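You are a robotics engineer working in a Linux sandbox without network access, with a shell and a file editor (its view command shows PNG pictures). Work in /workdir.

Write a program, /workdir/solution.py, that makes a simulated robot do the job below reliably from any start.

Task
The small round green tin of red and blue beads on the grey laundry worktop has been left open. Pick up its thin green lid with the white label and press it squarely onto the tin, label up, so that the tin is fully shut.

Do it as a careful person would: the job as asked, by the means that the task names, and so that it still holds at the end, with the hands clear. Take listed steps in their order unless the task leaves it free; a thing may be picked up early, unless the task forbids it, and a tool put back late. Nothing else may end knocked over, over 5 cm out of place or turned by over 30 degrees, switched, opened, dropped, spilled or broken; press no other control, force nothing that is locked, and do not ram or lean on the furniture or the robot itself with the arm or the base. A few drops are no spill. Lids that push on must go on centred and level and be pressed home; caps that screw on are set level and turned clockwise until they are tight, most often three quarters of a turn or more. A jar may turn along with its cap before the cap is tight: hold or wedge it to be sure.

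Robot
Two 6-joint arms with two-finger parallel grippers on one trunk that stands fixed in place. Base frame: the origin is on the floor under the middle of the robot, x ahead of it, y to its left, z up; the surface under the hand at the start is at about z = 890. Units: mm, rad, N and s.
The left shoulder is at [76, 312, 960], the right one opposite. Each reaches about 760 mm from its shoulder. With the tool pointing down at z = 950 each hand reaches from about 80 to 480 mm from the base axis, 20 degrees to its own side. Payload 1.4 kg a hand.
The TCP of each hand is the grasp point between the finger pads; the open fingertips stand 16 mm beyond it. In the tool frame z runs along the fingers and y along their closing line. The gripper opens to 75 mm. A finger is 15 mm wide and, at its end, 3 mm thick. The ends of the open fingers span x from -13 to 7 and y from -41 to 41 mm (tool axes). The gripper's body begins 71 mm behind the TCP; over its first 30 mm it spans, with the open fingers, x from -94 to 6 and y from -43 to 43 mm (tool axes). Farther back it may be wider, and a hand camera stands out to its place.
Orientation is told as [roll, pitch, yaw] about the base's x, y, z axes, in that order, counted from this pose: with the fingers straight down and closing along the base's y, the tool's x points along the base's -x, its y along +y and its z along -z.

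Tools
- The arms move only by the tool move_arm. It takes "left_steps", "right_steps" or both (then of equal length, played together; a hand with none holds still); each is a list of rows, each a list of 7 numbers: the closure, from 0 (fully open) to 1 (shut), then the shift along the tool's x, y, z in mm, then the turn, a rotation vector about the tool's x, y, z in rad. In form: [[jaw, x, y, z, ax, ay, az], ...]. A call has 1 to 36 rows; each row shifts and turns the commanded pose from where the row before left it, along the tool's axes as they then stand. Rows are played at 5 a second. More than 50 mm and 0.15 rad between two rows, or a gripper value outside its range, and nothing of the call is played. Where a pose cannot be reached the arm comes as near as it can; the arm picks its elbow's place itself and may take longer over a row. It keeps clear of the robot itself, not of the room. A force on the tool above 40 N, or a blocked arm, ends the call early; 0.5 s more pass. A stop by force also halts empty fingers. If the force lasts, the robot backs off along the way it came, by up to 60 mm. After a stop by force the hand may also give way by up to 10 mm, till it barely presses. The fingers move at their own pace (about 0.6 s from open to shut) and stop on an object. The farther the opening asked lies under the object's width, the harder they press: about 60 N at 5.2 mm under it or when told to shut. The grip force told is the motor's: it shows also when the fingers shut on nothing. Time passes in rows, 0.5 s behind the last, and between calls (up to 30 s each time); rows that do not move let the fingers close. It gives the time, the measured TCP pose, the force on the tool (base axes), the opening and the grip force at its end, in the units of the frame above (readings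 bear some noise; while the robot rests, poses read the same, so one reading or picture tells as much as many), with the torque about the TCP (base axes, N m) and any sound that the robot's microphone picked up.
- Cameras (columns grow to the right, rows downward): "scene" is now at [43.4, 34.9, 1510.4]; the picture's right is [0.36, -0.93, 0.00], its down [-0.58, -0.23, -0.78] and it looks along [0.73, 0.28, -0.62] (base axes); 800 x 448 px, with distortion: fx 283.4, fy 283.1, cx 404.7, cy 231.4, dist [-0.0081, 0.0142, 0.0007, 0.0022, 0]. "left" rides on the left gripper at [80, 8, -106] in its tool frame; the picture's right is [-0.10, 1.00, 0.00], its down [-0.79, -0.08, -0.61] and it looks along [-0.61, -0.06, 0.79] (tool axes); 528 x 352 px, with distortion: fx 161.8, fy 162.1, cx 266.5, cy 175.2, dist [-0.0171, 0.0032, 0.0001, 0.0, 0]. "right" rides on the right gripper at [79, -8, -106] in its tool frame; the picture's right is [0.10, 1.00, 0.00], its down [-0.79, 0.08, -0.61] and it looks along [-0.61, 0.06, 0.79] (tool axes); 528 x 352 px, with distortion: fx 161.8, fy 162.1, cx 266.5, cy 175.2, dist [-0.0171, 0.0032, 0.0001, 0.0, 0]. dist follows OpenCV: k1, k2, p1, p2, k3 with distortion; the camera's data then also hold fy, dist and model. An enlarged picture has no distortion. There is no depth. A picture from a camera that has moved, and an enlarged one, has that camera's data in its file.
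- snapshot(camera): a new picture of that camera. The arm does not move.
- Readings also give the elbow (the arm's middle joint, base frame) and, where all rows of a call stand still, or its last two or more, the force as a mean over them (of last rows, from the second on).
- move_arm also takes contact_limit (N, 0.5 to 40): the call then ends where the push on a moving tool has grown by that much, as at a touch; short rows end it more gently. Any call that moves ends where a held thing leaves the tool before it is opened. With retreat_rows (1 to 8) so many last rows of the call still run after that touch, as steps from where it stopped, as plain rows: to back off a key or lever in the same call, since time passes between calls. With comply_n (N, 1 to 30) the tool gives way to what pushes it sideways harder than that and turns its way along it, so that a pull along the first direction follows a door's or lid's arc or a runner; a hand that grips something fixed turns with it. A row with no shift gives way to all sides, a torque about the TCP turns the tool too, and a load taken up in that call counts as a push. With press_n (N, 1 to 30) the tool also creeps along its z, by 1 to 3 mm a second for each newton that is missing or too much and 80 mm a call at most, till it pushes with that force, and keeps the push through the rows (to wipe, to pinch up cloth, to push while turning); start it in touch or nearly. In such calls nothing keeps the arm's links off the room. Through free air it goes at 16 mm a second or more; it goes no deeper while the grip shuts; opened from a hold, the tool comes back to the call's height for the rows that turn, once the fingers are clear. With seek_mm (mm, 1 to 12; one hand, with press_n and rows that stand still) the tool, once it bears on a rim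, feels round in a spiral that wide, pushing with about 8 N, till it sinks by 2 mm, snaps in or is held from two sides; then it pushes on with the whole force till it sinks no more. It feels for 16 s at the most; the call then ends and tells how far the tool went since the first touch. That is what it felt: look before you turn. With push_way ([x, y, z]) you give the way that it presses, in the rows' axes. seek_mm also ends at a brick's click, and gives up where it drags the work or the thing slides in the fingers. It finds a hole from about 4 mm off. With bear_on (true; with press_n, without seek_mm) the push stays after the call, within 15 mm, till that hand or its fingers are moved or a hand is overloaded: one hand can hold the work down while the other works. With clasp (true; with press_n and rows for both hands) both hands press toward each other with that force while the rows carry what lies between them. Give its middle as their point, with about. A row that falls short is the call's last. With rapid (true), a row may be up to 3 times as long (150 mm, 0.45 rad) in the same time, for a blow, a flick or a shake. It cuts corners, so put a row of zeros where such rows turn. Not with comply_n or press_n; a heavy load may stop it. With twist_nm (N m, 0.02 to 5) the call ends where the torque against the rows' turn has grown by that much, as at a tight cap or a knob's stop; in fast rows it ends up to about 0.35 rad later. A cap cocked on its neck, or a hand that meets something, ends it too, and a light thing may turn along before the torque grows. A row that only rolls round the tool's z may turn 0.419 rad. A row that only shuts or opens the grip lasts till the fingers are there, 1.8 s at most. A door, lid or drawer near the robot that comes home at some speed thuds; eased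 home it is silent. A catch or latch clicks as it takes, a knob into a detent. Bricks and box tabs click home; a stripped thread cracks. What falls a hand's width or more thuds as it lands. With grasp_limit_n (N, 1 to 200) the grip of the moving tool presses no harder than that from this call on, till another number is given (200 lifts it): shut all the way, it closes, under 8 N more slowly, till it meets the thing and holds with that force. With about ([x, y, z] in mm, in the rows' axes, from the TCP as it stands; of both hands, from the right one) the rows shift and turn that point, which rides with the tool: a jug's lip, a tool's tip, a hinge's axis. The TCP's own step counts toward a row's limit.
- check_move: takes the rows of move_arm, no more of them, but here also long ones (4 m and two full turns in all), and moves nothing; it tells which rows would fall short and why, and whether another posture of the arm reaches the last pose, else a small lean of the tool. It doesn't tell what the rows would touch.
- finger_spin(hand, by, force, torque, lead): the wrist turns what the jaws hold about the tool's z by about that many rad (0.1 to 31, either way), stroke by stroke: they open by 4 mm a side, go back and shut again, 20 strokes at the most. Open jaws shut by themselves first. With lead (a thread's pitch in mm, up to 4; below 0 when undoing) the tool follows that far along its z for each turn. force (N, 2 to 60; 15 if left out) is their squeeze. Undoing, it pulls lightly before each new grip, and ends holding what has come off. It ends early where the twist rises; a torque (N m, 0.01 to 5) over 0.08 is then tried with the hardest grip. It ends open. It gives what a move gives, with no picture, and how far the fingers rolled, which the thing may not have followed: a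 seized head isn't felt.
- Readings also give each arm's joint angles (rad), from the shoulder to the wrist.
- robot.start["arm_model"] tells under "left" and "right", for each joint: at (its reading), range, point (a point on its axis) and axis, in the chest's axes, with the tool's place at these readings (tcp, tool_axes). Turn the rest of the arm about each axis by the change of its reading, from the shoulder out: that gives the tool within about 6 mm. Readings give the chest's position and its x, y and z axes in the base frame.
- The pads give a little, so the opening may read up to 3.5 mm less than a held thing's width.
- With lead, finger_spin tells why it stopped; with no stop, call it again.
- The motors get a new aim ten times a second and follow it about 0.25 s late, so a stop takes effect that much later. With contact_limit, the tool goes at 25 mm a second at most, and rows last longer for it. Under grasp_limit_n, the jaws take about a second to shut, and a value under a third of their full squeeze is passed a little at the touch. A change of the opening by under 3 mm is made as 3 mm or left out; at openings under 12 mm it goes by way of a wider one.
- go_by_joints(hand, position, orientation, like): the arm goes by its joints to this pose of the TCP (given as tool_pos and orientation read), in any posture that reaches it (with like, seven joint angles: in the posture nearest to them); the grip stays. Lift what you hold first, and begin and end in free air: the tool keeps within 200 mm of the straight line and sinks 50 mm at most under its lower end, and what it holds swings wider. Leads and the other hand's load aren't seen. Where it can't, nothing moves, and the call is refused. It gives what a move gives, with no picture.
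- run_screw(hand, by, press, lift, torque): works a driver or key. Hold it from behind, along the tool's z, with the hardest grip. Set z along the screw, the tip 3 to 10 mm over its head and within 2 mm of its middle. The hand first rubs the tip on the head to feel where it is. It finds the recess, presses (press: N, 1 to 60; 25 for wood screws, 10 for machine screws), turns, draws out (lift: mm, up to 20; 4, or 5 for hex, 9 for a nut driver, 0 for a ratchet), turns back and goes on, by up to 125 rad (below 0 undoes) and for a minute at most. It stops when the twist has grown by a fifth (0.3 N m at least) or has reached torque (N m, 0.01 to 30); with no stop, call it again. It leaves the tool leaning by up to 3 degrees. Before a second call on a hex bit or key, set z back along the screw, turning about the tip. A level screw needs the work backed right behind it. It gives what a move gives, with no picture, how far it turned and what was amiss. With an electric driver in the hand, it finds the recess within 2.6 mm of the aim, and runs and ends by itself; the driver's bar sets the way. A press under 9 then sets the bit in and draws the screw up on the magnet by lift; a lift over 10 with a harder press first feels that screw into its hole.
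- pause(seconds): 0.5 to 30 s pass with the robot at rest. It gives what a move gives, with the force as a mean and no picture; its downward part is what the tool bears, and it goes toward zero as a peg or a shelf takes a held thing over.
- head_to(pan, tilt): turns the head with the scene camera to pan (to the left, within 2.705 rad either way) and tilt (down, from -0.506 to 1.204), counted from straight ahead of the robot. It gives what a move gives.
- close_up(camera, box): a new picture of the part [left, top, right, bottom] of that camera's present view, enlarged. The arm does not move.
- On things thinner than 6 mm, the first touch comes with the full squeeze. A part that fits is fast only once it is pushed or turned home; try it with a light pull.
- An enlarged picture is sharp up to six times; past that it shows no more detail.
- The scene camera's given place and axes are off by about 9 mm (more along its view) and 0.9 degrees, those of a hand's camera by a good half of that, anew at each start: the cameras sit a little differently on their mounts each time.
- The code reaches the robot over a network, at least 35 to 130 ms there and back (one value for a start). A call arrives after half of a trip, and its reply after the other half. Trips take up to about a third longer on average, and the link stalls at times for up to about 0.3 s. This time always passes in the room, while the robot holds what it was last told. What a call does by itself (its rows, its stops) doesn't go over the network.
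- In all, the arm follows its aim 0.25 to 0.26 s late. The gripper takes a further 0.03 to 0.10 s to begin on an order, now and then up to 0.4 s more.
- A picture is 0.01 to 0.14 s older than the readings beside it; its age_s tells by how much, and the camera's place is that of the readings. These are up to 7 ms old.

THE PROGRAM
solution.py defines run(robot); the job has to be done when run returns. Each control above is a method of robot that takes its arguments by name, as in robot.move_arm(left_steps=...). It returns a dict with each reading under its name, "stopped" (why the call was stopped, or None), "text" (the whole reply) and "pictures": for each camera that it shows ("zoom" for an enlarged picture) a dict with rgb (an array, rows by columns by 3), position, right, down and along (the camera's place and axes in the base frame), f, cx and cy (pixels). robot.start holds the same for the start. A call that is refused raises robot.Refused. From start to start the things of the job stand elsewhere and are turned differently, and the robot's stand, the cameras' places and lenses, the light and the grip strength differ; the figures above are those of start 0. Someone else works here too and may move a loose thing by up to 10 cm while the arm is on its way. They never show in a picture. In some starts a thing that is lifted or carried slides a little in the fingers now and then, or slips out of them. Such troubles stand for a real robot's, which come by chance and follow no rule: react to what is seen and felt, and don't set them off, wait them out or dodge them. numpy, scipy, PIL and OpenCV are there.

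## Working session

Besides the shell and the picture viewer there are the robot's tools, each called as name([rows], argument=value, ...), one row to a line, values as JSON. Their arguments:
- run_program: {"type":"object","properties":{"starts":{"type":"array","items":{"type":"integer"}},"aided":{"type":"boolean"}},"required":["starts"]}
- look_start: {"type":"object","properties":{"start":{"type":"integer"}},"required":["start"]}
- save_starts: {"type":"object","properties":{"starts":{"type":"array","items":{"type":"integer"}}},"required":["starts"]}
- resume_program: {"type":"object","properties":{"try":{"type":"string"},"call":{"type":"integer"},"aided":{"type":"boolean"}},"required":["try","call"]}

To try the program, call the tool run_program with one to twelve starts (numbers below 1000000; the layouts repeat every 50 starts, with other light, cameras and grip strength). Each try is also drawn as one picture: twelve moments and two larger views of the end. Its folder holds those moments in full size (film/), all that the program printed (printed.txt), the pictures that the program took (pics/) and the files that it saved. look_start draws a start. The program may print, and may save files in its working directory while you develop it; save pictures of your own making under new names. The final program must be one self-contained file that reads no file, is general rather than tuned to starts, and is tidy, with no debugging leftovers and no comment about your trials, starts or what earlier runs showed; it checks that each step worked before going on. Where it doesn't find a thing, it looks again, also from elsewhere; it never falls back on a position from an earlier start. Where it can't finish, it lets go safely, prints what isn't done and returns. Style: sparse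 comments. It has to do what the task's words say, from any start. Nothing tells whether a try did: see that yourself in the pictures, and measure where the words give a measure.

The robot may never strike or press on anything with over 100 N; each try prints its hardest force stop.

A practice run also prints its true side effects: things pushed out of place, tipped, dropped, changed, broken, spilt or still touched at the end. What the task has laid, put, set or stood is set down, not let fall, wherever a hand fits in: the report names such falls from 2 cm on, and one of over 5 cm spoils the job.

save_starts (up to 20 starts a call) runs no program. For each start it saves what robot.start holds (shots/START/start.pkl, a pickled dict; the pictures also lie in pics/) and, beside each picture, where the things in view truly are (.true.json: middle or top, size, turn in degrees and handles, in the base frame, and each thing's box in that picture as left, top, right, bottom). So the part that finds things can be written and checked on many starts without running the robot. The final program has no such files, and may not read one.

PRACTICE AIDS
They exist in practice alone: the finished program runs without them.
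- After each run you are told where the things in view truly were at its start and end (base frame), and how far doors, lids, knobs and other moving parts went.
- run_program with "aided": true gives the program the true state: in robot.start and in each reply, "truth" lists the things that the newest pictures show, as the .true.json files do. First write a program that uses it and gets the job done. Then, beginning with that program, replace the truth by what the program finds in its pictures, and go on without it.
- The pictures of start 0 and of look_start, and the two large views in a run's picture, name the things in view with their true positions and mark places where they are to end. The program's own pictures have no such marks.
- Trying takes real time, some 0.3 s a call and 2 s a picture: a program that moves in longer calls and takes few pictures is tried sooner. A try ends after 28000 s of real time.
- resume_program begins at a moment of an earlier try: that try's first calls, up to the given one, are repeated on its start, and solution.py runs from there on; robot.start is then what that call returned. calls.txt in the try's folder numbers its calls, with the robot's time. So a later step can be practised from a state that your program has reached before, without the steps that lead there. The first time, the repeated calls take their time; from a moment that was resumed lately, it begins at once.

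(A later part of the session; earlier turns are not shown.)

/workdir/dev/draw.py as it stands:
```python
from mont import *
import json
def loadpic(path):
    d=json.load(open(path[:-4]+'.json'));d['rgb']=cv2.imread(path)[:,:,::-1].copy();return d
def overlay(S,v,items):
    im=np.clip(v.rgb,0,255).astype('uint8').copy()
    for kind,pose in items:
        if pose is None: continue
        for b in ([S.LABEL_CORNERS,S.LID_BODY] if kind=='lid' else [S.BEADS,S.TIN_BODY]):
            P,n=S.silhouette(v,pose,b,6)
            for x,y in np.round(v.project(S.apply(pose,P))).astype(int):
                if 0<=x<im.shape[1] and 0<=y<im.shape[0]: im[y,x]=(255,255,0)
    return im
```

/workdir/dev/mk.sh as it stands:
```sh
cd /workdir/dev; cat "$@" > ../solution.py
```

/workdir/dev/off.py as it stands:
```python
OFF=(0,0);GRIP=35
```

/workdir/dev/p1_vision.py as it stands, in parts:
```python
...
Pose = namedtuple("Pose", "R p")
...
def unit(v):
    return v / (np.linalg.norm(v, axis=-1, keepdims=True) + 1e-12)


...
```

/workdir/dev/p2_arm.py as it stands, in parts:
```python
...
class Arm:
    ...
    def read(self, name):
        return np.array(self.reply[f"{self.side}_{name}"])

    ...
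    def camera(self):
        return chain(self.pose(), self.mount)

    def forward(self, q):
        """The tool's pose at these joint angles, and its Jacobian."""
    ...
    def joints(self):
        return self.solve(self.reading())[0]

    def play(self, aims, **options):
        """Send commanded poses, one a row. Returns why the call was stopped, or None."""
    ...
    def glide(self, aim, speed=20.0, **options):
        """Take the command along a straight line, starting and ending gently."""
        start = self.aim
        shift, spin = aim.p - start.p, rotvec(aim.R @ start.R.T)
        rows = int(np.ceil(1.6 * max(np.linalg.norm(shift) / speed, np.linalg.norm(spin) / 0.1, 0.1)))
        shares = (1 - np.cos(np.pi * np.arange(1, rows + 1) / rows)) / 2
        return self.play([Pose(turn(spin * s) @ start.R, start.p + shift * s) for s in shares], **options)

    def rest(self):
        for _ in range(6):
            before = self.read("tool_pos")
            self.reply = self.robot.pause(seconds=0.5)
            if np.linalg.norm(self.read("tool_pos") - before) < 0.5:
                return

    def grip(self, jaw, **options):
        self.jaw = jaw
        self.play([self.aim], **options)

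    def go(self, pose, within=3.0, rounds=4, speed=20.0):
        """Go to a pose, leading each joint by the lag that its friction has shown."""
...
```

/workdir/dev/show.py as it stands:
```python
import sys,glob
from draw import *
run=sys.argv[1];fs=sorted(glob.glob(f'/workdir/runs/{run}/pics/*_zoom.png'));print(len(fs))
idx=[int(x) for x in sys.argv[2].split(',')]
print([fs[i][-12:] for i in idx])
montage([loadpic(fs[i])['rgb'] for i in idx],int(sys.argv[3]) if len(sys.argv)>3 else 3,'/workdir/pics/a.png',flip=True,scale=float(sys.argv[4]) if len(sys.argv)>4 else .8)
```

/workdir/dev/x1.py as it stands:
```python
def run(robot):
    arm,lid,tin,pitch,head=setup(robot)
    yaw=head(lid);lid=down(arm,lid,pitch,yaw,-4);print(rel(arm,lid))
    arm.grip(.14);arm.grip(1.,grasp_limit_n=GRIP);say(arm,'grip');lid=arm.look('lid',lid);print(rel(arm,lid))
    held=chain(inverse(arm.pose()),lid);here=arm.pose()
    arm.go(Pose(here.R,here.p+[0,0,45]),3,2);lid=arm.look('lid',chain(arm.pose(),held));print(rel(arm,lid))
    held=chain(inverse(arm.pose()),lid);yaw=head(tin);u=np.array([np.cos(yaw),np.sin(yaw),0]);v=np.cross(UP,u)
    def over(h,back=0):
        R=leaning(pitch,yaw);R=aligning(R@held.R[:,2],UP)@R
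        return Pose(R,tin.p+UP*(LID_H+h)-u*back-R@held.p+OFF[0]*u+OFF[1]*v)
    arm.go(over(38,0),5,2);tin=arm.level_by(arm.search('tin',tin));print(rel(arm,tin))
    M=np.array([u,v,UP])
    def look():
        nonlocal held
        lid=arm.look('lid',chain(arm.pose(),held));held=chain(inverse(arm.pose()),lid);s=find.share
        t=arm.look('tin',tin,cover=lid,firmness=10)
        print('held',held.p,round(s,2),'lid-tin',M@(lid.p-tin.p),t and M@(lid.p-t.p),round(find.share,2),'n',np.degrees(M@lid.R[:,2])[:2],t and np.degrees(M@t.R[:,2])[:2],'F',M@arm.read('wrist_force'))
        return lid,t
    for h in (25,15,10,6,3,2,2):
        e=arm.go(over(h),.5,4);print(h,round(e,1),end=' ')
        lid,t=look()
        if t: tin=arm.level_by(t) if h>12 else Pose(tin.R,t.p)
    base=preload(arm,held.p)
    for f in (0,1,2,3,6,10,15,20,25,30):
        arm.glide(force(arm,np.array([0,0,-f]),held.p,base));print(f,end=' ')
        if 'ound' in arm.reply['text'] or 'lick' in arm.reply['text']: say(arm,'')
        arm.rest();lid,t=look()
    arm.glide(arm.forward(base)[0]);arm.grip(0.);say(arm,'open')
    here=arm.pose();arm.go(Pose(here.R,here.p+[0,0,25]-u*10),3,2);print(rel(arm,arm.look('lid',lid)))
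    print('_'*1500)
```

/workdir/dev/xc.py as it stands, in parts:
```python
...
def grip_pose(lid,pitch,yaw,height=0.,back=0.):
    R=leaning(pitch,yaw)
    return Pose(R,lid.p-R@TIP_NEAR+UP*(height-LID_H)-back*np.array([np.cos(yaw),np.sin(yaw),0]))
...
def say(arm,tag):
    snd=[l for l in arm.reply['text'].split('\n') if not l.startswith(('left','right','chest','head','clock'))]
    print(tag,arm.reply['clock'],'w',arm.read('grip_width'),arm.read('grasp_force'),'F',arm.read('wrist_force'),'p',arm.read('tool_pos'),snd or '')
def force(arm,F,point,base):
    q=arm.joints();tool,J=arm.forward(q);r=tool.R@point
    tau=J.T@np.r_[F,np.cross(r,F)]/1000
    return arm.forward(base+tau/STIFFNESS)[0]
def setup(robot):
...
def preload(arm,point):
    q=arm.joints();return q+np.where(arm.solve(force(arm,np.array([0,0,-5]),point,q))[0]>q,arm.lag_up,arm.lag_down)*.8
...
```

```bash
cd /workdir; grep -v '^___' runs/011_start3/printed.txt | cut -c1-250; cd dev; python show.py 011_start3 -28,-26,-22,-20,-14,-12,-4,-2,-1 3 1
```

```text
(np.float64(527.6712992005534), 'left') 27.0
mount [-1.  -2.1  0.5] 0.33
apex-thing [ 2.4 -0.4 -6.3] h [-6.3 -6.2] n [ 0.1 -0. ] P [371.9 287.8 903.2] sh 0.85 F [2.1 0.4 1.7] w 74.9
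grip 26.4 w 58.4 32.2 F [-0.8  0.8  1.6] p [466.9  64.2 913. ] 
apex-thing [ 2.3 -0.2 -6.3] h [-6.3 -6.3] n [ 0.1 -0. ] P [372.3 287.5 903. ] sh 0.84 F [-1.1  0.3  1.6] w 58.4
apex-thing [ 2.1 -0.2 -6.1] h [-6.2 -6.1] n [-0.   0.1] P [372.2 288.5 948.4] sh 0.91 F [7.1 0.4 1.8] w 58.4
apex-thing [-0.1 10.6 33.6] h [33.5 33.8] n [-0.  0.] P [379.1 251.  915.2] sh 0.52 F [-7.3  0.4 -3.1] w 58.4
25 3.1 held [5.6 0.2 8.6] 0.85 lid-tin [-2.7 -0.3 28.3] [-2.3 -1.2 27.9] 0.63 n [0.7 0.1] [0.1 0. ] F [-4.1  0.1 -2.6]
15 0.8 held [5.7 0.2 8.5] 0.84 lid-tin [ 0.3 -0.3 19.4] [ 0.2 -1.8 18.5] 0.64 n [0.1 0.2] [0.3 0. ] F [12.4 -0.4  1.9]
10 0.3 held [5.7 0.2 8.5] 0.83 lid-tin [-0.1 -0.2 14.8] [ 0.5 -0.3 17.4] 0.67 n [ 0.  -0.1] [0.2 0.2] F [-12.6  -0.7  -3.8]
6 0.4 held [5.7 0.2 8.4] 0.82 lid-tin [-0.2 -0.3 11.3] [ 2.8 -1.1  6.5] 0.49 n [0.1 0. ] [ 0.2 -0.5] F [5.6 0.  2. ]
3 2.2 held [6.1 0.3 8.2] 0.82 lid-tin [-2.  -0.2  9.5] None 0.4 n [-2.1 -0. ] None F [-9.2 -0.8 -2.1]
2 0.8 held [6.7 0.2 7.8] 0.82 lid-tin [-1.3 -0.4  7. ] [-0.3 -0.7  8.2] 0.55 n [-2.6 -0.2] [-0. -0.] F [0.3 0.3 0.9]
2 0.3 held [6.7 0.2 7.8] 0.82 lid-tin [ 0.3 -0.2  7. ] [-0.7 -0.6  7.3] 0.61 n [-0.3 -0.2] [-0. -0.] F [ 8.5 -0.6  2.4]
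0 held [6.7 0.2 7.8] 0.82 lid-tin [-2.1 -0.   8.1] [-0.6 -0.5  8.2] 0.49 n [ 0.  -0.1] [-0. -0.] F [-5.3 -0.5 -2.1]
1 held [6.7 0.2 7.8] 0.82 lid-tin [-3.2 -0.2  6.6] [-0.8 -0.6  7.1] 0.55 n [ 0.3 -0.1] [ 0. -0.] F [-3.5 -0.9 -0.2]
2 held [6.7 0.2 7.8] 0.83 lid-tin [-4.2  0.1  5.9] [-0.5 -0.6  6.5] 0.58 n [ 0.5 -0.3] [-0. -0.] F [-7.   0.3 -1. ]
3 held [6.7 0.2 7.8] 0.83 lid-tin [-4.1  0.1  5.5] [-0.5 -0.5  6.5] 0.57 n [ 0.4 -0.1] [-0. -0.] F [-6.1 -0.8 -0.5]
6 held [6.7 0.2 7.8] 0.82 lid-tin [-4.  -0.2  4.9] [-2.6  0.   9. ] 0.57 n [ 0.3 -0.1] [-0.   0.1] F [-0.3  0.   6.3]
10 held [6.7 0.2 7.8] 0.83 lid-tin [-4.3 -0.5  3.7] None 0.4 n [ 0.3 -0.1] None F [-2.4 -0.4  7.7]
15 held [6.7 0.2 7.8] 0.83 lid-tin [-4.7 -1.1  2.2] None 0.4 n [ 0.5 -0.1] None F [-0.2 -0.7 12.4]
20 held [6.7 0.2 7.8] 0.83 lid-tin [-6.2 -0.5  0.3] None 0.4 n [ 0.8 -0.2] None F [-4.9 -0.9 16.4]
25 held [6.6 0.2 7.4] 0.82 lid-tin [-7.1 -1.1 -3.2] None 0.4 n [1.4 0.4] None F [ 0.1 -0.9 22.6]
30 held [6.5 0.2 7.3] 0.82 lid-tin [-7.5 -1.3 -6.1] None 0.4 n [1.7 0.5] None F [ 0.  -2.  25.9]
open 84.4 w 74.9 0.0 F [-5.7  4.3 -2. ] p [452.3 -54.7 936.7] 
apex-thing [-5.7 -0.5 21.9] h [21.7 22.2] n [-0.5  0.4] P [370.8 259.8 924.7] sh 0.88 F [13.3  0.1  3.9] w 74.9
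45
['070_zoom.png', '077_zoom.png', '090_zoom.png', '094_zoom.png', '108_zoom.png', '112_zoom.png', '130_zoom.png', '134_zoom.png', '141_zoom.png']
```

View /workdir/pics/a.png

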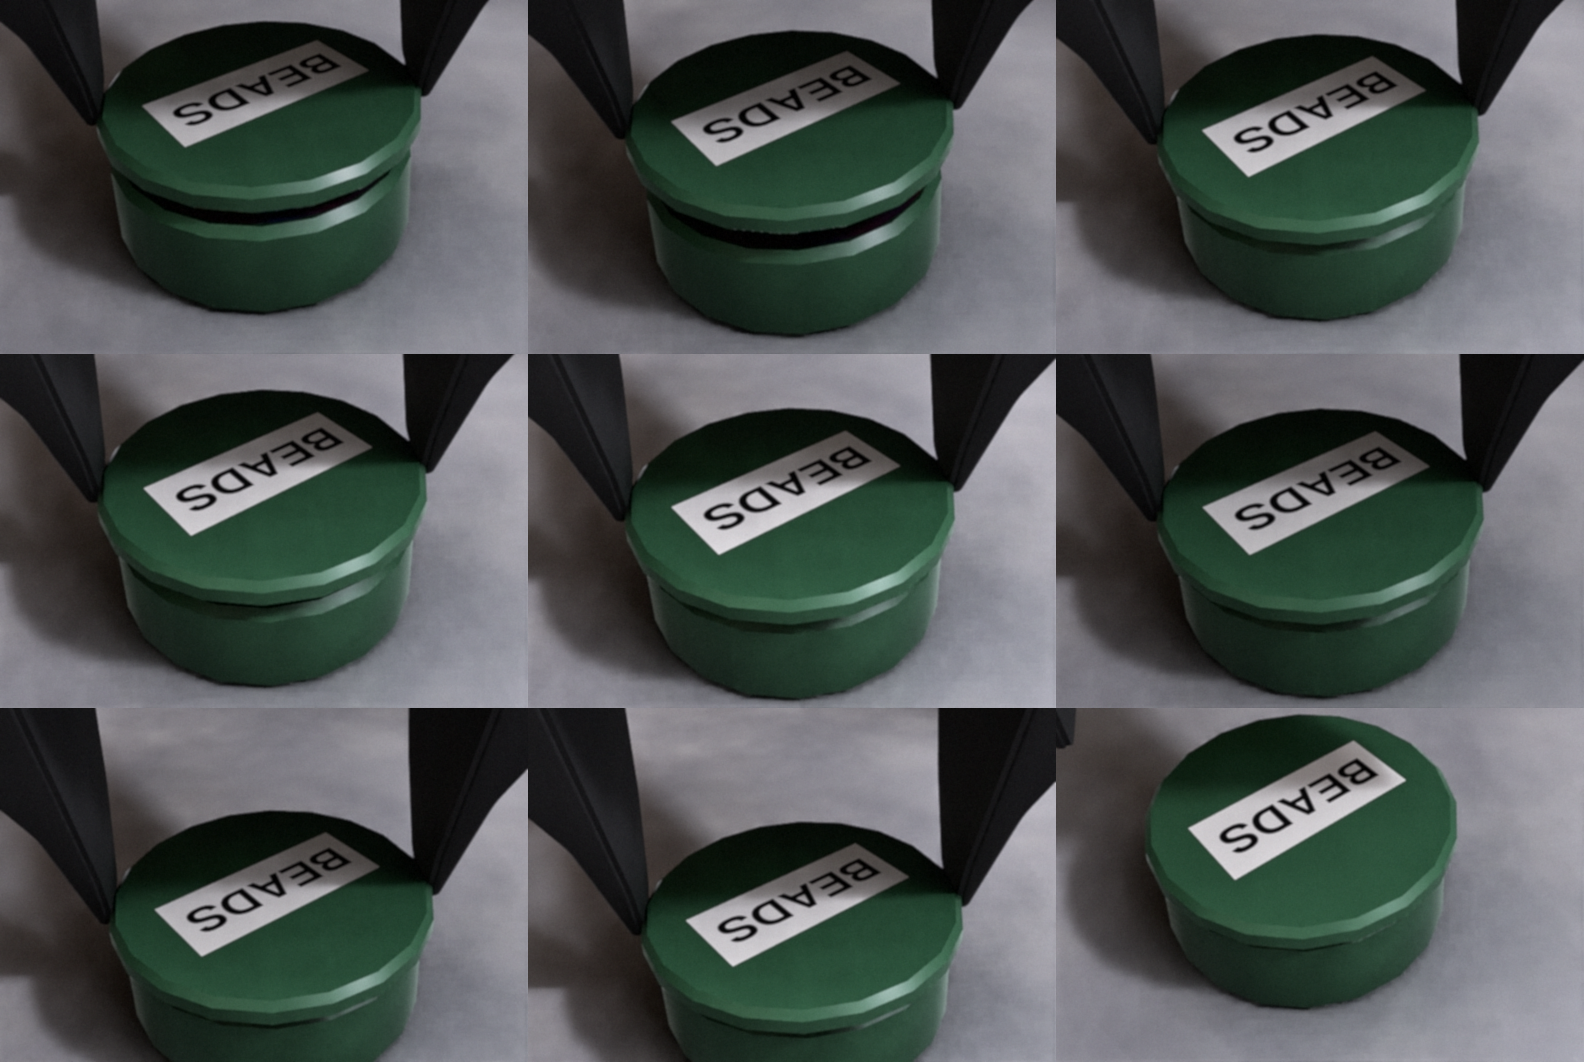

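```bash
cd /workdir/dev; cat >> xc.py <<'EOF'
class Log:
    def __init__(s,r): s.r=r;s.n=0;s.start=r.start;s.Refused=r.Refused
    def __getattr__(s,name):
        f=getattr(s.r,name)
        def g(**k):
            s.n+=1;rep=f(**k)
            if name not in('close_up','snapshot'):
                odd=[l for l in rep['text'].split('\n') if not l.startswith(('left','right','chest','head','clock'))]
                if odd: print('   #',s.n,name,odd)
            return rep
        return g
EOF
python - <<'EOF'
s=open('x1.py').read()
s=s.replace("def run(robot):\n","def run(robot):\n    robot=Log(robot)\n")
s=s.replace("        if 'ound' in arm.reply['text'] or 'lick' in arm.reply['text']: say(arm,'')\n","")
s=s.replace("""    arm.glide(arm.forward(base)[0]);arm.grip(0.)""","""    arm.glide(arm.forward(base)[0]);arm.rest();look();print('pull',robot.n)
    arm.go(over(8),1,2);look();print(arm.reply['text'])
    arm.go(over(0),1,2);look()
    arm.grip(0.)""")
open('x1.py','w').write(s)
EOF
sh mk.sh p1_vision.py p2_arm.py off.py xc.py x1.py; python -c "
import json
for t in json.load(open('/workdir/shots/3/pics/000_scene.true.json')):
    if 'tin' in t['name']: print(t)" || ls /workdir/shots/3 /workdir/shots/3/pics
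```

```text
/workdir/shots/3:
pics
start.pkl

/workdir/shots/3/pics:
000_left.json
000_left.png
000_left.true.json
000_right.json
000_right.png
000_right.true.json
000_scene.json
000_scene.png
000_scene.true.jsonTraceback (most recent call last):
  File "<string>", line 4, in <module>
    if 'tin' in t['name']: print(t)
                ~^^^^^^^^
TypeError: string indices must be integers, not 'str'
```

run_program(starts=[3], aided=true)

```text
start 3: the program ran to its end; ended at 90 s after 132 calls; force stops 0; side effects: none; picture: runs/012_start3/film.png
truly, at the start (base frame, mm): small notions tin middle [454.0, -51.0, 899.0], turned -153.0 degrees; thimble middle [517.0, -200.0, 900.0], turned 90.0 degrees; sock middle [547.0, 395.0, 895.0], its own corners (two of the hem, then the upper outer ends) [[699.0, 513.0, 899.0], [497.0, 470.0, 892.0], [432.0, 232.0, 893.0], [511.0, 218.0, 894.0]], the middle of its top edge [576.0, 438.0, 892.0], 100% lying open; notions tin lid middle [470.0, 70.0, 892.0], turned 90.0 degrees; washing machine power button middle [304.0, -250.0, 760.0], slid to -0.0 (shut 0.0, open 2.0); washing machine start button middle [304.0, -355.0, 760.0], slid to -0.0 (shut 0.0, open 2.0); washing machine soap drawer middle [387.0, 86.0, 770.0], slid to 0.0 (shut 0.0, open 200.0); laundry capsule middle [795.0, -183.0, 898.0], turned 151.0 degrees; laundry capsule middle [793.0, -122.0, 899.0], turned 131.0 degrees; washing machine program dial middle [296.0, -95.0, 776.0], turned to -0.0 degrees (shut 0.0, open 315.0); laundry capsule middle [800.0, -57.0, 898.0], turned 111.0 degrees; laundry capsule middle [793.0, 0.0, 899.0], turned 90.0 degrees
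truly, at the end (base frame, mm): small notions tin middle [457.0, -53.0, 899.0], turned -154.0 degrees; notions tin lid middle [457.0, -53.0, 911.0], turned 79.0 degrees; thimble middle [517.0, -200.0, 900.0], turned 90.0 degrees; washing machine soap drawer middle [387.0, 86.0, 770.0], slid to 0.0 (shut 0.0, open 200.0); washing machine program dial middle [296.0, -95.0, 776.0], turned to -0.0 degrees (shut 0.0, open 315.0); washing machine power button middle [304.0, -250.0, 760.0], slid to -0.0 (shut 0.0, open 2.0); washing machine start button middle [304.0, -355.0, 760.0], slid to -0.0 (shut 0.0, open 2.0); laundry capsule middle [795.0, -183.0, 898.0], turned 151.0 degrees; laundry capsule middle [793.0, 0.0, 899.0], turned 90.0 degrees; laundry capsule middle [800.0, -57.0, 898.0], turned 111.0 degrees; washer water valve middle [795.0, 120.0, 1078.0], turned to 0.0 degrees (shut 0.0, open 90.0); sock middle [547.0, 395.0, 895.0], its own corners (two of the hem, then the upper outer ends) [[699.0, 513.0, 899.0], [497.0, 470.0, 892.0], [432.0, 232.0, 893.0], [511.0, 218.0, 894.0]], the middle of its top edge [576.0, 438.0, 892.0], 100% lying open
truly, parts that move: washing machine power button slides from 0 (shut) to 2 (open) mm: -0 at the start, -0 to -0 on the way, -0 at the end; washing machine start button slides from 0 (shut) to 2 (open) mm: -0 at the start, -0 to -0 on the way, -0 at the end; washing machine soap drawer slides from 0 (shut) to 200 (open) mm: 0 at the start, 0 to 0 on the way, 0 at the end; washing machine program dial turns from 0 (shut) to 315 (open) degrees: -0 at the start, -0 to -0 on the way, -0 at the end; washer water valve turns from 0 (shut) to 90 (open) degrees: 0 at the start, 0 to 0 on the way, 0 at the end
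.529, -0.733]
left_wrist_force: [7.3, -6.9, 1.9]
left_moment: [0.01, 0.01, -0.02]
left_grip_width: 58.8
left_grasp_force: 32.7
left_joint angles: [0.747, 0.726, 0.0, 1.035, 0.852, 1.588, 0.012]
left_elbow: [202.9, 166.9, 1158.0]
right_tool_pos: [498.1, -299.6, 1036.4]
right_orientation: [-0.011, -0.508, 0.01]
right_wrist_force: [-0.5, -0.2, -0.2]
right_moment: [-0.01, -0.02, -0.03]
right_grip_width: 74.9
right_grasp_force: 0.0
right_joint angles: [0.003, 0.368, 0.0, 1.196, 1.068, 1.578, -0.005]
right_elbow: [175.2, -298.9, 1206.1]
left joints allow a turn about the tool's z of: [2.094, -2.094]
chest position: [-0.0, -0.1, 960.0]
chest axes: [[1.0, 0.0, 0.0], [0.0, 1.0, 0.0], [0.0, 0.0, 1.0]]
head pan, tilt: [0.0, 0.85]
held [1.6 0.3 7. ] 0.84 lid-tin [ 0.8 -0.1  6. ] None 0.4 n [0.3 0.4] None F [ 5.8 -0.1  2.5]
open 87.0 w 74.9 0.0 F [ 3.8 -3.8  1.2] p [449.  -57.  927.3] 
apex-thing [-11.5   0.2  10.7] h [ 9.7 11.7] n [0.2 0.3] P [375.7 256.3 924.2] sh 0.86 F [-0.4  0.  -2.3] w 74.9
_________________________________________________________________________________________________________________________________________________________________________________________________________________________________________________________________________________________________________________________________________________________________________________________________________________________________________________________________________________________________________________________________________________________________________________________________________________________________________________________________________________________________________________________________________________________________________________________________________________________________________________________________________________________________________________________________________________________________________________________________________________________________________________________________________________________________________________________________________________________________________________________________________________________________________________________________________________________________________________________________________________________________________________________________________________________________________________________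___________________________________________________________________________________________________
```

```bash
cd /workdir; grep -v '^___\|^left\|^right\|^chest' runs/012_start3/printed.txt | cut -c1-250; cd dev; python show.py 012_start3 -31,-29,-27,-23,-9,-7,-5,-3,-1 3 1; python -c "
import json
d=json.load(open('/workdir/shots/3/pics/000_scene.true.json'))
print(str(d)[:900])"
```

```text
(np.float64(527.6712992005534), 'left') 27.0
mount [-1.  -2.1  0.6] 0.33
apex-thing [-0.8 -0.  -6.5] h [-6.4 -6.5] n [0.2 0. ] P [369.9 290.9 903.2] sh 0.86 F [5.5 1.  2.8] w 74.9
grip 25.2 w 58.4 31.4 F [-1.6  0.7  0.9] p [464.6  66.8 912.9] 
apex-thing [-0.8 -0.2 -6.4] h [-6.4 -6.4] n [0.2 0. ] P [369.9 291.1 903. ] sh 0.85 F [-1.7 -0.2  0.9] w 58.4
apex-thing [-1.2 -0.2 -6.2] h [-6.3 -6.2] n [0.4 0. ] P [369.4 291.4 946.9] sh 0.89 F [ 0.4  0.1 -1.4] w 58.4
apex-thing [-3.2  9.1 31.9] h [31.8 32. ] n [-0.  0.] P [378.2 252.3 915. ] sh 0.47 F [-7.7  0.  -1.7] w 58.4
25 1.1 held [2.7 0.2 9.9] 0.84 lid-tin [-0.2  0.8 30.8] [ 0.1 -0.5 29.5] 0.61 n [0.  0.1] [0.1 0. ] F [-1.6 -0.3 -1.5]
15 0.9 held [2.8 0.2 9.8] 0.82 lid-tin [ 0.9 -0.1 19.8] [-0.7  0.8 20.8] 0.52 n [-0.1 -0.3] [-0.3 -0.2] F [8.3 0.2 1.5]
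10 2.4 held [2.8 0.2 9.8] 0.8 lid-tin [ 0.6 -0.1 17.4] [ 0.7  0.3 16.8] 0.55 n [-0.1 -0. ] [-0.2 -0.1] F [8.5 0.5 0.1]
6 0.4 held [2.8 0.2 9.7] 0.81 lid-tin [ 0.   0.1 10.6] [ 2.9 -0.5  8.7] 0.63 n [-0.1 -0. ] [ 0.1 -0.3] F [7.2 0.8 1.7]
3 1.1 held [3.  0.2 9.5] 0.81 lid-tin [-0.8  0.8  7.5] None 0.4 n [0.5 0.3] None F [ 2.4  0.7 -0.2]
2 0.4 held [3.  0.2 9.6] 0.83 lid-tin [-0.1 -0.3  7.2] [-0.7 -0.4  7.4] 0.58 n [ 0.  -0.1] [ 0. -0.] F [6.3 0.3 2.8]
2 0.5 held [3.  0.2 9.6] 0.82 lid-tin [0.5 0.2 6.8] [-0.  -0.6  6.8] 0.61 n [0. 0.] [0.1 0. ] F [-1.5  0.4 -0.9]
0 held [3.  0.2 9.5] 0.82 lid-tin [-0.3 -0.9  6.7] [-2.  -0.4  8.5] 0.57 n [0.3 0. ] [0.  0.1] F [ 3.3 -0.1  1.6]
1 held [3.  0.2 9.5] 0.82 lid-tin [-2.1 -0.8  6.5] [-2.  -0.4  8.2] 0.61 n [0.6 0. ] [0. 0.] F [-5.  -0.3 -0.9]
2 held [3.  0.2 9.5] 0.83 lid-tin [-1.8 -1.5  6.1] [-1.9 -0.4  8. ] 0.55 n [ 0.4 -0. ] [0. 0.] F [2.7 0.9 4.1]
3 held [3.  0.2 9.5] 0.83 lid-tin [-2.3 -1.2  5.7] [-1.2 -0.6  7.2] 0.59 n [0.5 0. ] [0. 0.] F [1.2 0.4 4.2]
6 held [3.  0.2 9.5] 0.82 lid-tin [-2.2 -1.5  4.7] [-2.  -0.4  8.2] 0.53 n [0.5 0. ] [0. 0.] F [ 5.2 -0.   8.1]
10 held [3.  0.2 9.5] 0.83 lid-tin [-3.  -2.   3.4] None 0.4 n [0.9 0.1] None F [-1.3  0.4 10.1]
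15 held [3.  0.2 9.5] 0.82 lid-tin [-4.3 -2.1  1.4] None 0.4 n [1.3 0.2] None F [ 2.   0.  15.8]
20 held [2.9 0.3 9.1] 0.81 lid-tin [-4.9 -2.1 -0.1] None 0.4 n [1.6 0.5] None F [-2.8 -0.5 17.2]
   # 108 move_arm ['heard: snap']
25 held [2.2 0.3 7.6] 0.82 lid-tin [-6.4 -1.9 -3.9] None 0.4 n [2.2 0.6] None F [ 1.8 -0.  22.4]
30 held [1.9 0.2 7.3] 0.83 lid-tin [ -7.2  -1.9 -10. ] None 0.4 n [2.8 0.8] None F [ 2.  -0.3 26.7]
held [1.9 0.2 7.3] 0.82 lid-tin [-4.  -0.5  8. ] [-2.9  0.1  7.4] 0.44 n [0.9 0.6] [0. 0.] F [-7.2 -0.4 -2.9]
pull 119
held [1.8 0.2 7.5] 0.86 lid-tin [ 1.9 -0.6 15.8] None 0.4 n [-0.6  0.1] None F [10.  -0.3  1.9]
clock: 83.7
head pan, tilt: [0.0, 0.85]
held [1.6 0.3 7. ] 0.84 lid-tin [ 0.8 -0.1  6. ] None 0.4 n [0.3 0.4] None F [ 5.8 -0.1  2.5]
open 87.0 w 74.9 0.0 F [ 3.8 -3.8  1.2] p [449.  -57.  927.3] 
apex-thing [-11.5   0.2  10.7] h [ 9.7 11.7] n [0.2 0.3] P [375.7 256.3 924.2] sh 0.86 F [-0.4  0.  -2.3] w 74.9
51
['079_zoom.png', '084_zoom.png', '088_zoom.png', '097_zoom.png', '128_zoom.png', '132_zoom.png', '137_zoom.png', '141_zoom.png', '148_zoom.png']
{'time_s': 0.0, 'things': [{'name': 'small notions tin', 'centre': [454.0, -51.0, 899.0], 'size': [56.0, 55.0, 18.0], 'yaw': -153.0, 'tilt': 0, 'foot_top_z': [890.0, 908.0], 'box': [514, 202, 542, 227]}, {'name': 'thimble', 'centre': [517.0, -200.0, 900.0], 'size': [18.0, 18.0, 21.0], 'yaw': 90.0, 'tilt': 0, 'foot_top_z': [890.0, 911.0], 'box': [595, 214, 607, 225]}, {'name': 'sock', 'centre': [547.0, 395.0, 895.0], 'corners': [[432.0, 232.0, 893.0], [511.0, 218.0, 894.0], [699.0, 513.0, 899.0], [639.0, 535.0, 895.0]], 'top_z': 903.0, 'own_corners': [[699.0, 513.0, 899.0], [497.0, 470.0, 892.0], [432.0, 232.0, 893.0], [511.0, 218.0, 894.0]], 'lies_open': 1.0, 'neck': [576.0, 438.0, 892.0], 'box':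 [344, 81, 428, 177]}, {'name': 'notions tin lid', 'centre': [470.0, 70.0, 892.0], 'size': [60.0, 58.0, 5.0], 'yaw': 90.0, 'tilt': 0, 'foot_top_z': [890.0, 895.0], 'box': [465, 180, 491, 201]}, {
```

View /workdir/pics/a.png

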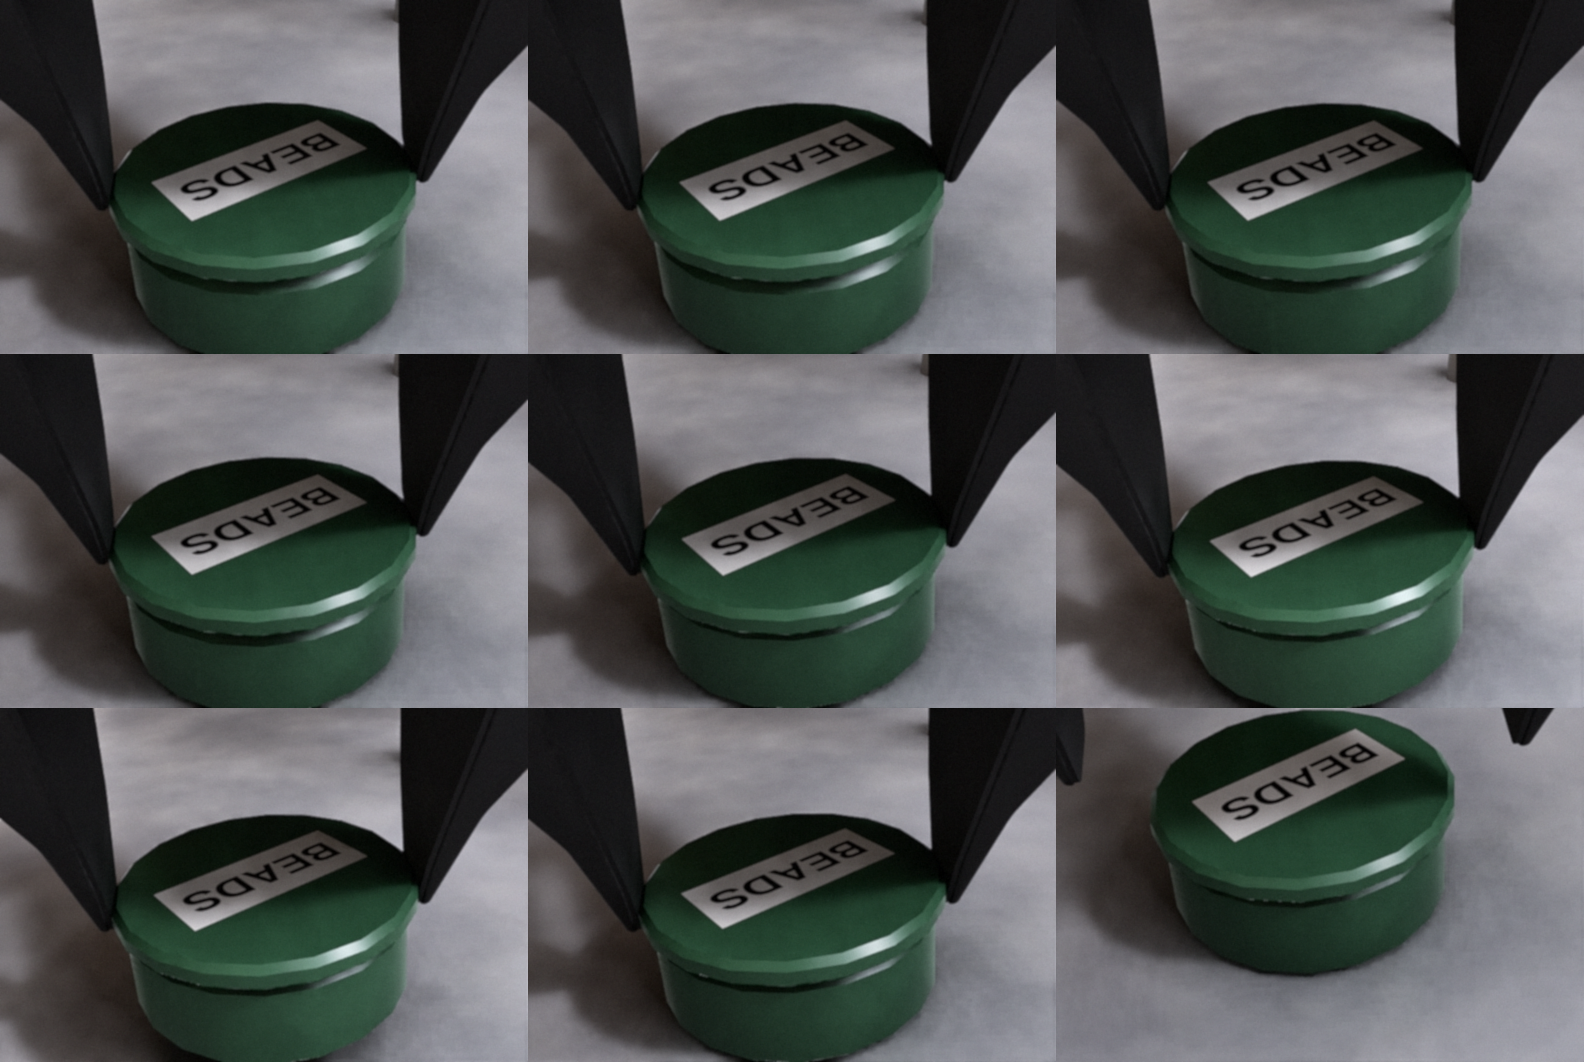

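```bash
cd /workdir/dev; python - <<'EOF'
s=open('x1.py').read()
i=s.index("    for h in (25,15")
s=s[:i]+'''    def relook():
        nonlocal tin
        lid,t=look()
        if t:
            ray=unit(t.p-arm.camera().p);tin=Pose(tin.R,t.p+.7*ray*(ray@(tin.p-t.p)))
    for h in (30,20):
        e=arm.go(over(h),.5,4);relook()
    global OFF
    for o in (5,4,3.5,3,2.5,2,1.5):
        OFF=(0,o);print('OFF',o)
        for h in (10,6,4,2):
            e=arm.go(over(h),.5,4);print(h,round(e,1),end=' ');relook()
        base=preload(arm,held.p)
        for f in (2,5):
            arm.glide(force(arm,np.array([0,0,-f]),held.p,base));print('f',f,end=' ');look()
        arm.glide(arm.forward(base)[0]);arm.go(over(12),1,2);relook()
    print('_'*1500)
'''
s=s.replace("print('held',held.p,round(s,2),'lid-tin'","print(held.p,'l-t'").replace(",'F',M@arm.read('wrist_force'))",",round(arm.read('wrist_force')[2]))").replace(",t and np.degrees(M@t.R[:,2])[:2]","")
open('x3.py','w').write(s)
EOF
sh mk.sh p1_vision.py p2_arm.py off.py xc.py x3.py
```

```text
(no output)
```

run_program(starts=[3], aided=true)

```text
start 3: the program ran to its end; ended at 188 s after 303 calls; force stops 0; side effects: tin beads/cap is still touched; picture: runs/013_start3/film.png
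truly, at the start (base frame, mm): small notions tin middle [454.0, -51.0, 899.0], turned -153.0 degrees; thimble middle [517.0, -200.0, 900.0], turned 90.0 degrees; sock middle [547.0, 395.0, 895.0], its own corners (two of the hem, then the upper outer ends) [[699.0, 513.0, 899.0], [497.0, 470.0, 892.0], [432.0, 232.0, 893.0], [511.0, 218.0, 894.0]], the middle of its top edge [576.0, 438.0, 892.0], 100% lying open; notions tin lid middle [470.0, 70.0, 892.0], turned 90.0 degrees; washing machine power button middle [304.0, -250.0, 760.0], slid to -0.0 (shut 0.0, open 2.0); washing machine start button middle [304.0, -355.0, 760.0], slid to -0.0 (shut 0.0, open 2.0); washing machine soap drawer middle [387.0, 86.0, 770.0], slid to 0.0 (shut 0.0, open 200.0); laundry capsule middle [795.0, -183.0, 898.0], turned 151.0 degrees; laundry capsule middle [793.0, -122.0, 899.0], turned 131.0 degrees; washing machine program dial middle [296.0, -95.0, 776.0], turned to -0.0 degrees (shut 0.0, open 315.0); laundry capsule middle [800.0, -57.0, 898.0], turned 111.0 degrees; laundry capsule middle [793.0, 0.0, 899.0], turned 90.0 degrees
truly, at the end (base frame, mm): small notions tin middle [453.0, -47.0, 899.0], turned -153.0 degrees; notions tin lid middle [456.0, -48.0, 924.0], turned 81.0 degrees; thimble middle [517.0, -200.0, 900.0], turned 90.0 degrees; washing machine soap drawer middle [387.0, 86.0, 770.0], slid to 0.0 (shut 0.0, open 200.0); washing machine program dial middle [296.0, -95.0, 776.0], turned to -0.0 degrees (shut 0.0, open 315.0); washing machine power button middle [304.0, -250.0, 760.0], slid to -0.0 (shut 0.0, open 2.0); washing machine start button middle [304.0, -355.0, 760.0], slid to -0.0 (shut 0.0, open 2.0); laundry capsule middle [793.0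, 0.0, 899.0], turned 90.0 degrees; laundry capsule middle [800.0, -57.0, 898.0], turned 111.0 degrees; laundry capsule middle [795.0, -183.0, 898.0], turned 151.0 degrees; washer water valve middle [795.0, 120.0, 1078.0], turned to 0.0 degrees (shut 0.0, open 90.0); sock middle [547.0, 395.0, 895.0], its own corners (two of the hem, then the upper outer ends) [[699.0, 513.0, 899.0], [497.0, 470.0, 892.0], [432.0, 232.0, 893.0], [511.0, 218.0, 894.0]], the middle of its top edge [576.0, 438.0, 892.0], 100% lying open
truly, parts that move: washing machine power button slides from 0 (shut) to 2 (open) mm: -0 at the start, -0 to -0 on the way, -0 at the end; washing machine start button slides from 0 (shut) to 2 (open) mm: -0 at the start, -0 to -0 on the way, -0 at the end; washing machine soap drawer slides from 0 (shut) to 200 (open) mm: 0 at the start, 0 to 0 on the way, 0 at the end; washing machine program dial turns from 0 (shut) to 315 (open) degrees: -0 at the start, -0 to -0 on the way, -0 at the end; washer water valve turns from 0 (shut) to 90 (open) degrees: 0 at the start, 0 to 0 on the way, 0 at the end
 0.3 [5.9 0.3 8.7] l-t [ 0.2  1.9 11.2] [ 1.   1.8 11.7] 0.64 n [ 0.1 -0. ] -4
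4 2.3 [6.  0.3 8.6] l-t [-0.1  1.4  6.9] [-1.6 -0.1  8.5] 0.5 n [0.4 0.1] 0
2 0.6 [5.9 0.3 8.7] l-t [-0.2  2.   7.5] [-0.1 -0.3  6.8] 0.59 n [0.2 0. ] 1
f 2 [5.9 0.3 8.7] l-t [-1.1 -0.5  6.1] [-0.2 -0.3  6.4] 0.56 n [0.5 0.3] 5
f 5 [5.9 0.3 8.7] l-t [-1.6 -1.2  5. ] [-0.4 -0.4  6.4] 0.6 n [0.8 0.4] 4
[5.8 0.3 8.8] l-t [ 5.9  2.5 19.3] [ 6.4  3.7 19.9] 0.63 n [-1.4 -0. ] 1
OFF 1.5
10 2.3 [5.9 0.3 8.8] l-t [ 0.7  1.  17.1] [ 2.2  1.5 15.5] 0.63 n [-1.7 -0.1] 3
6 0.5 [5.9 0.3 8.7] l-t [ 0.3  1.2 10.8] [ 1.6  1.3 11.2] 0.64 n [-0.  -0.1] -3
4 1.9 [6.4 0.3 8.3] l-t [-0.7  1.2 11. ] [ 0.3  0.1 10.2] 0.54 n [ 0.1 -0.5] -3
2 1.1 [6.9 0.4 8. ] l-t [0.1 0.8 7.6] [ 0.7 -0.8  6.1] 0.58 n [0.2 0. ] 1
f 2 [6.8 0.4 8.1] l-t [-2.5 -0.4  5.2] [-0.3 -0.6  6.5] 0.47 n [0.8 0.1] 0
f 5 [6.9 0.4 8. ] l-t [-2.7 -0.3  4.4] [ 0.6 -0.9  5.5] 0.62 n [0.8 0.4] 2
[6.8 0.4 8.2] l-t [ 0.6  1.2 18.1] [ 0.2  1.7 20.1] 0.64 n [-0.2  0.2] 1
________________________________________________________________________________________________________________________________________________________________________________________________________________________________________________________________________________________________________________________________________________________________________________________________________________________________________________________________________________________________________________________________________________________________________________________________________________________________________________________________________________________________________________________________________________________________________________________________________________________________________________________________________________________________________________________________________________________________________________________________________________________________________________________________________________________________________________________________________________________________________________________________________________________________________________________________________________________________________________________________________________________________________________________________________________________________________________________________________________________________________________________________________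____________________
```

```bash
cd /workdir; grep -v '^___\|^left\|^right\|^chest' runs/013_start3/printed.txt | cut -c1-200
```

```text
(np.float64(527.6712992005534), 'left') 27.0
mount [-1.  -2.1  0.6] 0.33
apex-thing [ 4.7 -0.7 -3.4] h [-3.4 -3.4] n [ 0.1 -0.1] P [370.4 290.4 903.3] sh 0.85 F [-0.9 -0.5  2.7] w 74.9
grip 29.2 w 58.4 31.3 F [-2.1  1.1  1.1] p [467.1  64.1 913.8] 
apex-thing [ 2.4 -0.2 -5.7] h [-5.8 -5.7] n [-0.  -0.1] P [370.6 289.8 903.2] sh 0.84 F [-2.4 -0.1  1.1] w 58.4
apex-thing [ 2.1 -0.2 -5.5] h [-5.6 -5.4] n [-0.1 -0. ] P [372.7 289.8 946.9] sh 0.90 F [ 1.3  0.2 -1.2] w 58.4
apex-thing [-1.1  9.8 31.2] h [31.3 31.1] n [-0. -0.] P [377.  253.2 915.3] sh 0.49 F [-7.4  0.5 -2.9] w 58.4
[5.9 0.2 9.1] l-t [-1.6  0.3 32.6] [-1.6 -1.1 32.5] 0.59 n [0.5 0.1] -4
[5.9 0.2 9.1] l-t [ 0.8 -1.  26.4] [ 1.1 -0.4 26. ] 0.62 n [-0.3 -0.1] 2
OFF 5
10 1.2 [5.9 0.2 9.1] l-t [ 0.1  5.6 14.1] [ 1.7  3.1 12.4] 0.62 n [-0.  0.] -1
6 0.3 [6.  0.2 8.9] l-t [-0.   5.1 10.9] [2.7 4.2 8.3] 0.64 n [ 0.2 -0. ] 2
4 1.6 [6.1 0.2 8.9] l-t [-0.5  5.5 10.5] [2.4 5.5 9.3] 0.69 n [ 0.1 -0.1] -1
2 1.8 [6.1 0.2 8.7] l-t [-2.   5.1  7.3] [0.3 5.4 5.9] 0.7 n [1.  0.1] -2
f 2 [6.1 0.2 8.6] l-t [-3.8  6.   4.5] [-2.3  5.5  4.5] 0.64 n [1.1 0.1] 0
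f 5 [6.2 0.2 8.6] l-t [-4.   5.8  4. ] [-2.1  5.3  4.1] 0.63 n [0.7 0.1] 7
[5.9 0.2 9. ] l-t [ 0.7  4.9 16.7] [-0.8  6.4 18.3] 0.64 n [-0.3  0.3] -2
OFF 4
10 0.9 [5.9 0.2 9. ] l-t [ 0.7  4.1 14.3] [-0.3  5.5 14.1] 0.68 n [-0.1  0. ] 0
6 1.2 [5.9 0.2 9. ] l-t [ 0.3  3.2 10.2] [3.  2.2 7.8] 0.64 n [0. 0.] -2
4 3.0 [5.9 0.2 9. ] l-t [ 1.7  4.9 11.4] [3.  2.4 9.3] 0.65 n [-0.4  0. ] 2
2 2.5 [5.9 0.2 9. ] l-t [0.8 3.1 9.2] [ 0.6  4.3 11.4] 0.66 n [0.1 0. ] -2
f 2 [6.3 0.2 8.4] l-t [-3.9  4.2  4.3] [-1.8  3.5  3.6] 0.57 n [ 1.  -0.1] -2
f 5 [6.4 0.2 8.2] l-t [-3.9  4.4  3.7] [-2.   3.4  3.6] 0.56 n [0.9 0. ] 3
[5.9 0.2 9. ] l-t [ 1.4  4.3 17.4] [-0.2  4.6 18.9] 0.62 n [-0.7  0.1] -1
OFF 3.5
10 1.4 [5.9 0.2 9. ] l-t [ 0.2  3.7 16.4] [-1.4  5.3 16.7] 0.64 n [-0.1 -0.1] -1
6 2.7 [5.9 0.3 9. ] l-t [ 0.3  3.4 13.7] [ 0.5  3.2 13.1] 0.64 n [-0.1  0. ] 3
4 1.8 [6.  0.2 8.9] l-t [0.6 2.8 7.5] [3.  2.4 5.5] 0.63 n [-0.1 -0.1] 4
2 1.6 [6.1 0.2 8.8] l-t [0.3 3.2 5.5] None 0.4 n [ 0.  -0.2] -2
f 2 [6.1 0.2 8.6] l-t [-1.   3.   4.2] [0.7 2.4 4.2] 0.58 n [ 0.8 -0. ] 2
f 5 [6.2 0.2 8.5] l-t [-1.4  3.1  2.9] [-2.4  3.3  7.6] 0.52 n [ 0.8 -0. ] 3
[5.9 0.2 9. ] l-t [ 0.4  3.1 15.9] [ 0.3  3.4 16.5] 0.63 n [-0.2 -0.1] 0
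OFF 3
10 1.0 [5.9 0.2 9. ] l-t [-1.1  2.9 15. ] [-2.4  3.4 16.4] 0.65 n [ 0.3 -0. ] -2
6 0.2 [5.9 0.2 8.9] l-t [-0.1  2.9 11.1] [2.  2.1 9.4] 0.62 n [-0.1 -0.1] 3
4 0.9 [5.9 0.3 8.9] l-t [-0.8  3.6  9.2] [1.  2.1 7.7] 0.55 n [ 0.2 -0.1] -2
2 0.6 [6.  0.3 8.7] l-t [-0.6  3.4  7.3] [0.2 2.  6.3] 0.58 n [0.1 0.1] 2
f 2 [6.  0.3 8.7] l-t [-4.   1.4  2.6] [-3.4  1.9  3.8] 0.57 n [0.5 0.1] -2
f 5 [5.9 0.3 8.8] l-t [-4.2  1.4  2.1] [-3.2  1.8  3.4] 0.6 n [0.5 0.4] 6
[5.9 0.2 8.9] l-t [ 0.6  3.  20.3] [-1.9  3.9 23.8] 0.59 n [-0.6  0.1] 0
OFF 2.5
10 1.0 [5.9 0.3 8.9] l-t [ 0.   2.8 14.1] [-0.4  3.8 13. ] 0.65 n [ 0.1 -0. ] 2
6 0.7 [5.9 0.3 8.8] l-t [-0.7  2.9 10.9] [1.  3.1 9.5] 0.57 n [-0.   0.1] -1
4 4.6 [5.9 0.3 8.9] l-t [-0.2  3.3 13.5] [-1.2  2.8 15.4] 0.63 n [-0.2  0.1] 1
2 0.3 [6.  0.3 8.7] l-t [0.  2.7 7.1] [1.5 2.1 6. ] 0.5 n [-0.1  0. ] -1
f 2 [6.  0.3 8.5] l-t [-2.6  1.8  3.9] [-2.4  2.1  4.2] 0.6 n [0.5 0. ] 5
f 5 [6.  0.3 8.6] l-t [-2.9  1.5  2.6] [-5.3  3.1  7.4] 0.53 n [0.5 0. ] 6
[5.9 0.3 8.8] l-t [-0.   1.4 15.7] [-1.7  3.1 17.6] 0.65 n [0.2 0. ] -3
OFF 2
10 5.3 [5.9 0.2 8.8] l-t [ 3.7  2.6 18.8] [ 1.5  3.3 19.1] 0.6 n [-1.   0.1] 0
6 0.3 [5.9 0.3 8.7] l-t [ 0.2  1.9 11.2] [ 1.   1.8 11.7] 0.64 n [ 0.1 -0. ] -4
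4 2.3 [6.  0.3 8.6] l-t [-0.1  1.4  6.9] [-1.6 -0.1  8.5] 0.5 n [0.4 0.1] 0
2 0.6 [5.9 0.3 8.7] l-t [-0.2  2.   7.5] [-0.1 -0.3  6.8] 0.59 n [0.2 0. ] 1
f 2 [5.9 0.3 8.7] l-t [-1.1 -0.5  6.1] [-0.2 -0.3  6.4] 0.56 n [0.5 0.3] 5
f 5 [5.9 0.3 8.7] l-t [-1.6 -1.2  5. ] [-0.4 -0.4  6.4] 0.6 n [0.8 0.4] 4
[5.8 0.3 8.8] l-t [ 5.9  2.5 19.3] [ 6.4  3.7 19.9] 0.63 n [-1.4 -0. ] 1
OFF 1.5
10 2.3 [5.9 0.3 8.8] l-t [ 0.7  1.  17.1] [ 2.2  1.5 15.5] 0.63 n [-1.7 -0.1] 3
6 0.5 [5.9 0.3 8.7] l-t [ 0.3  1.2 10.8] [ 1.6  1.3 11.2] 0.64 n [-0.  -0.1] -3
4 1.9 [6.4 0.3 8.3] l-t [-0.7  1.2 11. ] [ 0.3  0.1 10.2] 0.54 n [ 0.1 -0.5] -3
2 1.1 [6.9 0.4 8. ] l-t [0.1 0.8 7.6] [ 0.7 -0.8  6.1] 0.58 n [0.2 0. ] 1
f 2 [6.8 0.4 8.1] l-t [-2.5 -0.4  5.2] [-0.3 -0.6  6.5] 0.47 n [0.8 0.1] 0
f 5 [6.9 0.4 8. ] l-t [-2.7 -0.3  4.4] [ 0.6 -0.9  5.5] 0.62 n [0.8 0.4] 2
[6.8 0.4 8.2] l-t [ 0.6  1.2 18.1] [ 0.2  1.7 20.1] 0.64 n [-0.2  0.2] 1
```

```bash
cd /workdir/dev; cat > x4.py <<'EOF'
def run(robot):
    robot=Log(robot)
    arm,lid,tin,pitch,head=setup(robot)
    arm.go(grip_pose(lid,pitch,head(lid),50,0),2,3)
    q0=arm.joints();cmd=q0+(arm.lag_up+arm.lag_down)/2
    print('q',q0*1000,arm.lag_up*1000,arm.lag_down*1000)
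    arm.glide(arm.forward(cmd)[0]);arm.rest();q0=arm.joints()
    for j,step,n in ((0,.001,10),(1,.002,16),(2,.002,12),(3,.002,9),(4,.002,7)):
        out=[];c=cmd.copy()
        for s in [1]*n+[-1]*(2*n)+[1]*n:
            c[j]+=s*step;arm.play([arm.forward(c)[0]]);q=arm.joints()
            out.append(f'{(c[j]-cmd[j])*1000:.0f}:{(q[j]-q0[j])*1000:.1f}')
        print('joint',j,' '.join(out),'\n  all',(q-q0)*1000);q0=q
    for i in range(4):
        arm.reply=robot.pause(seconds=5);print((arm.joints()-q0)*1000)
    print('_'*1900)
EOF
sh mk.sh p1_vision.py p2_arm.py off.py xc.py x4.py
```

```text
(no output)
```

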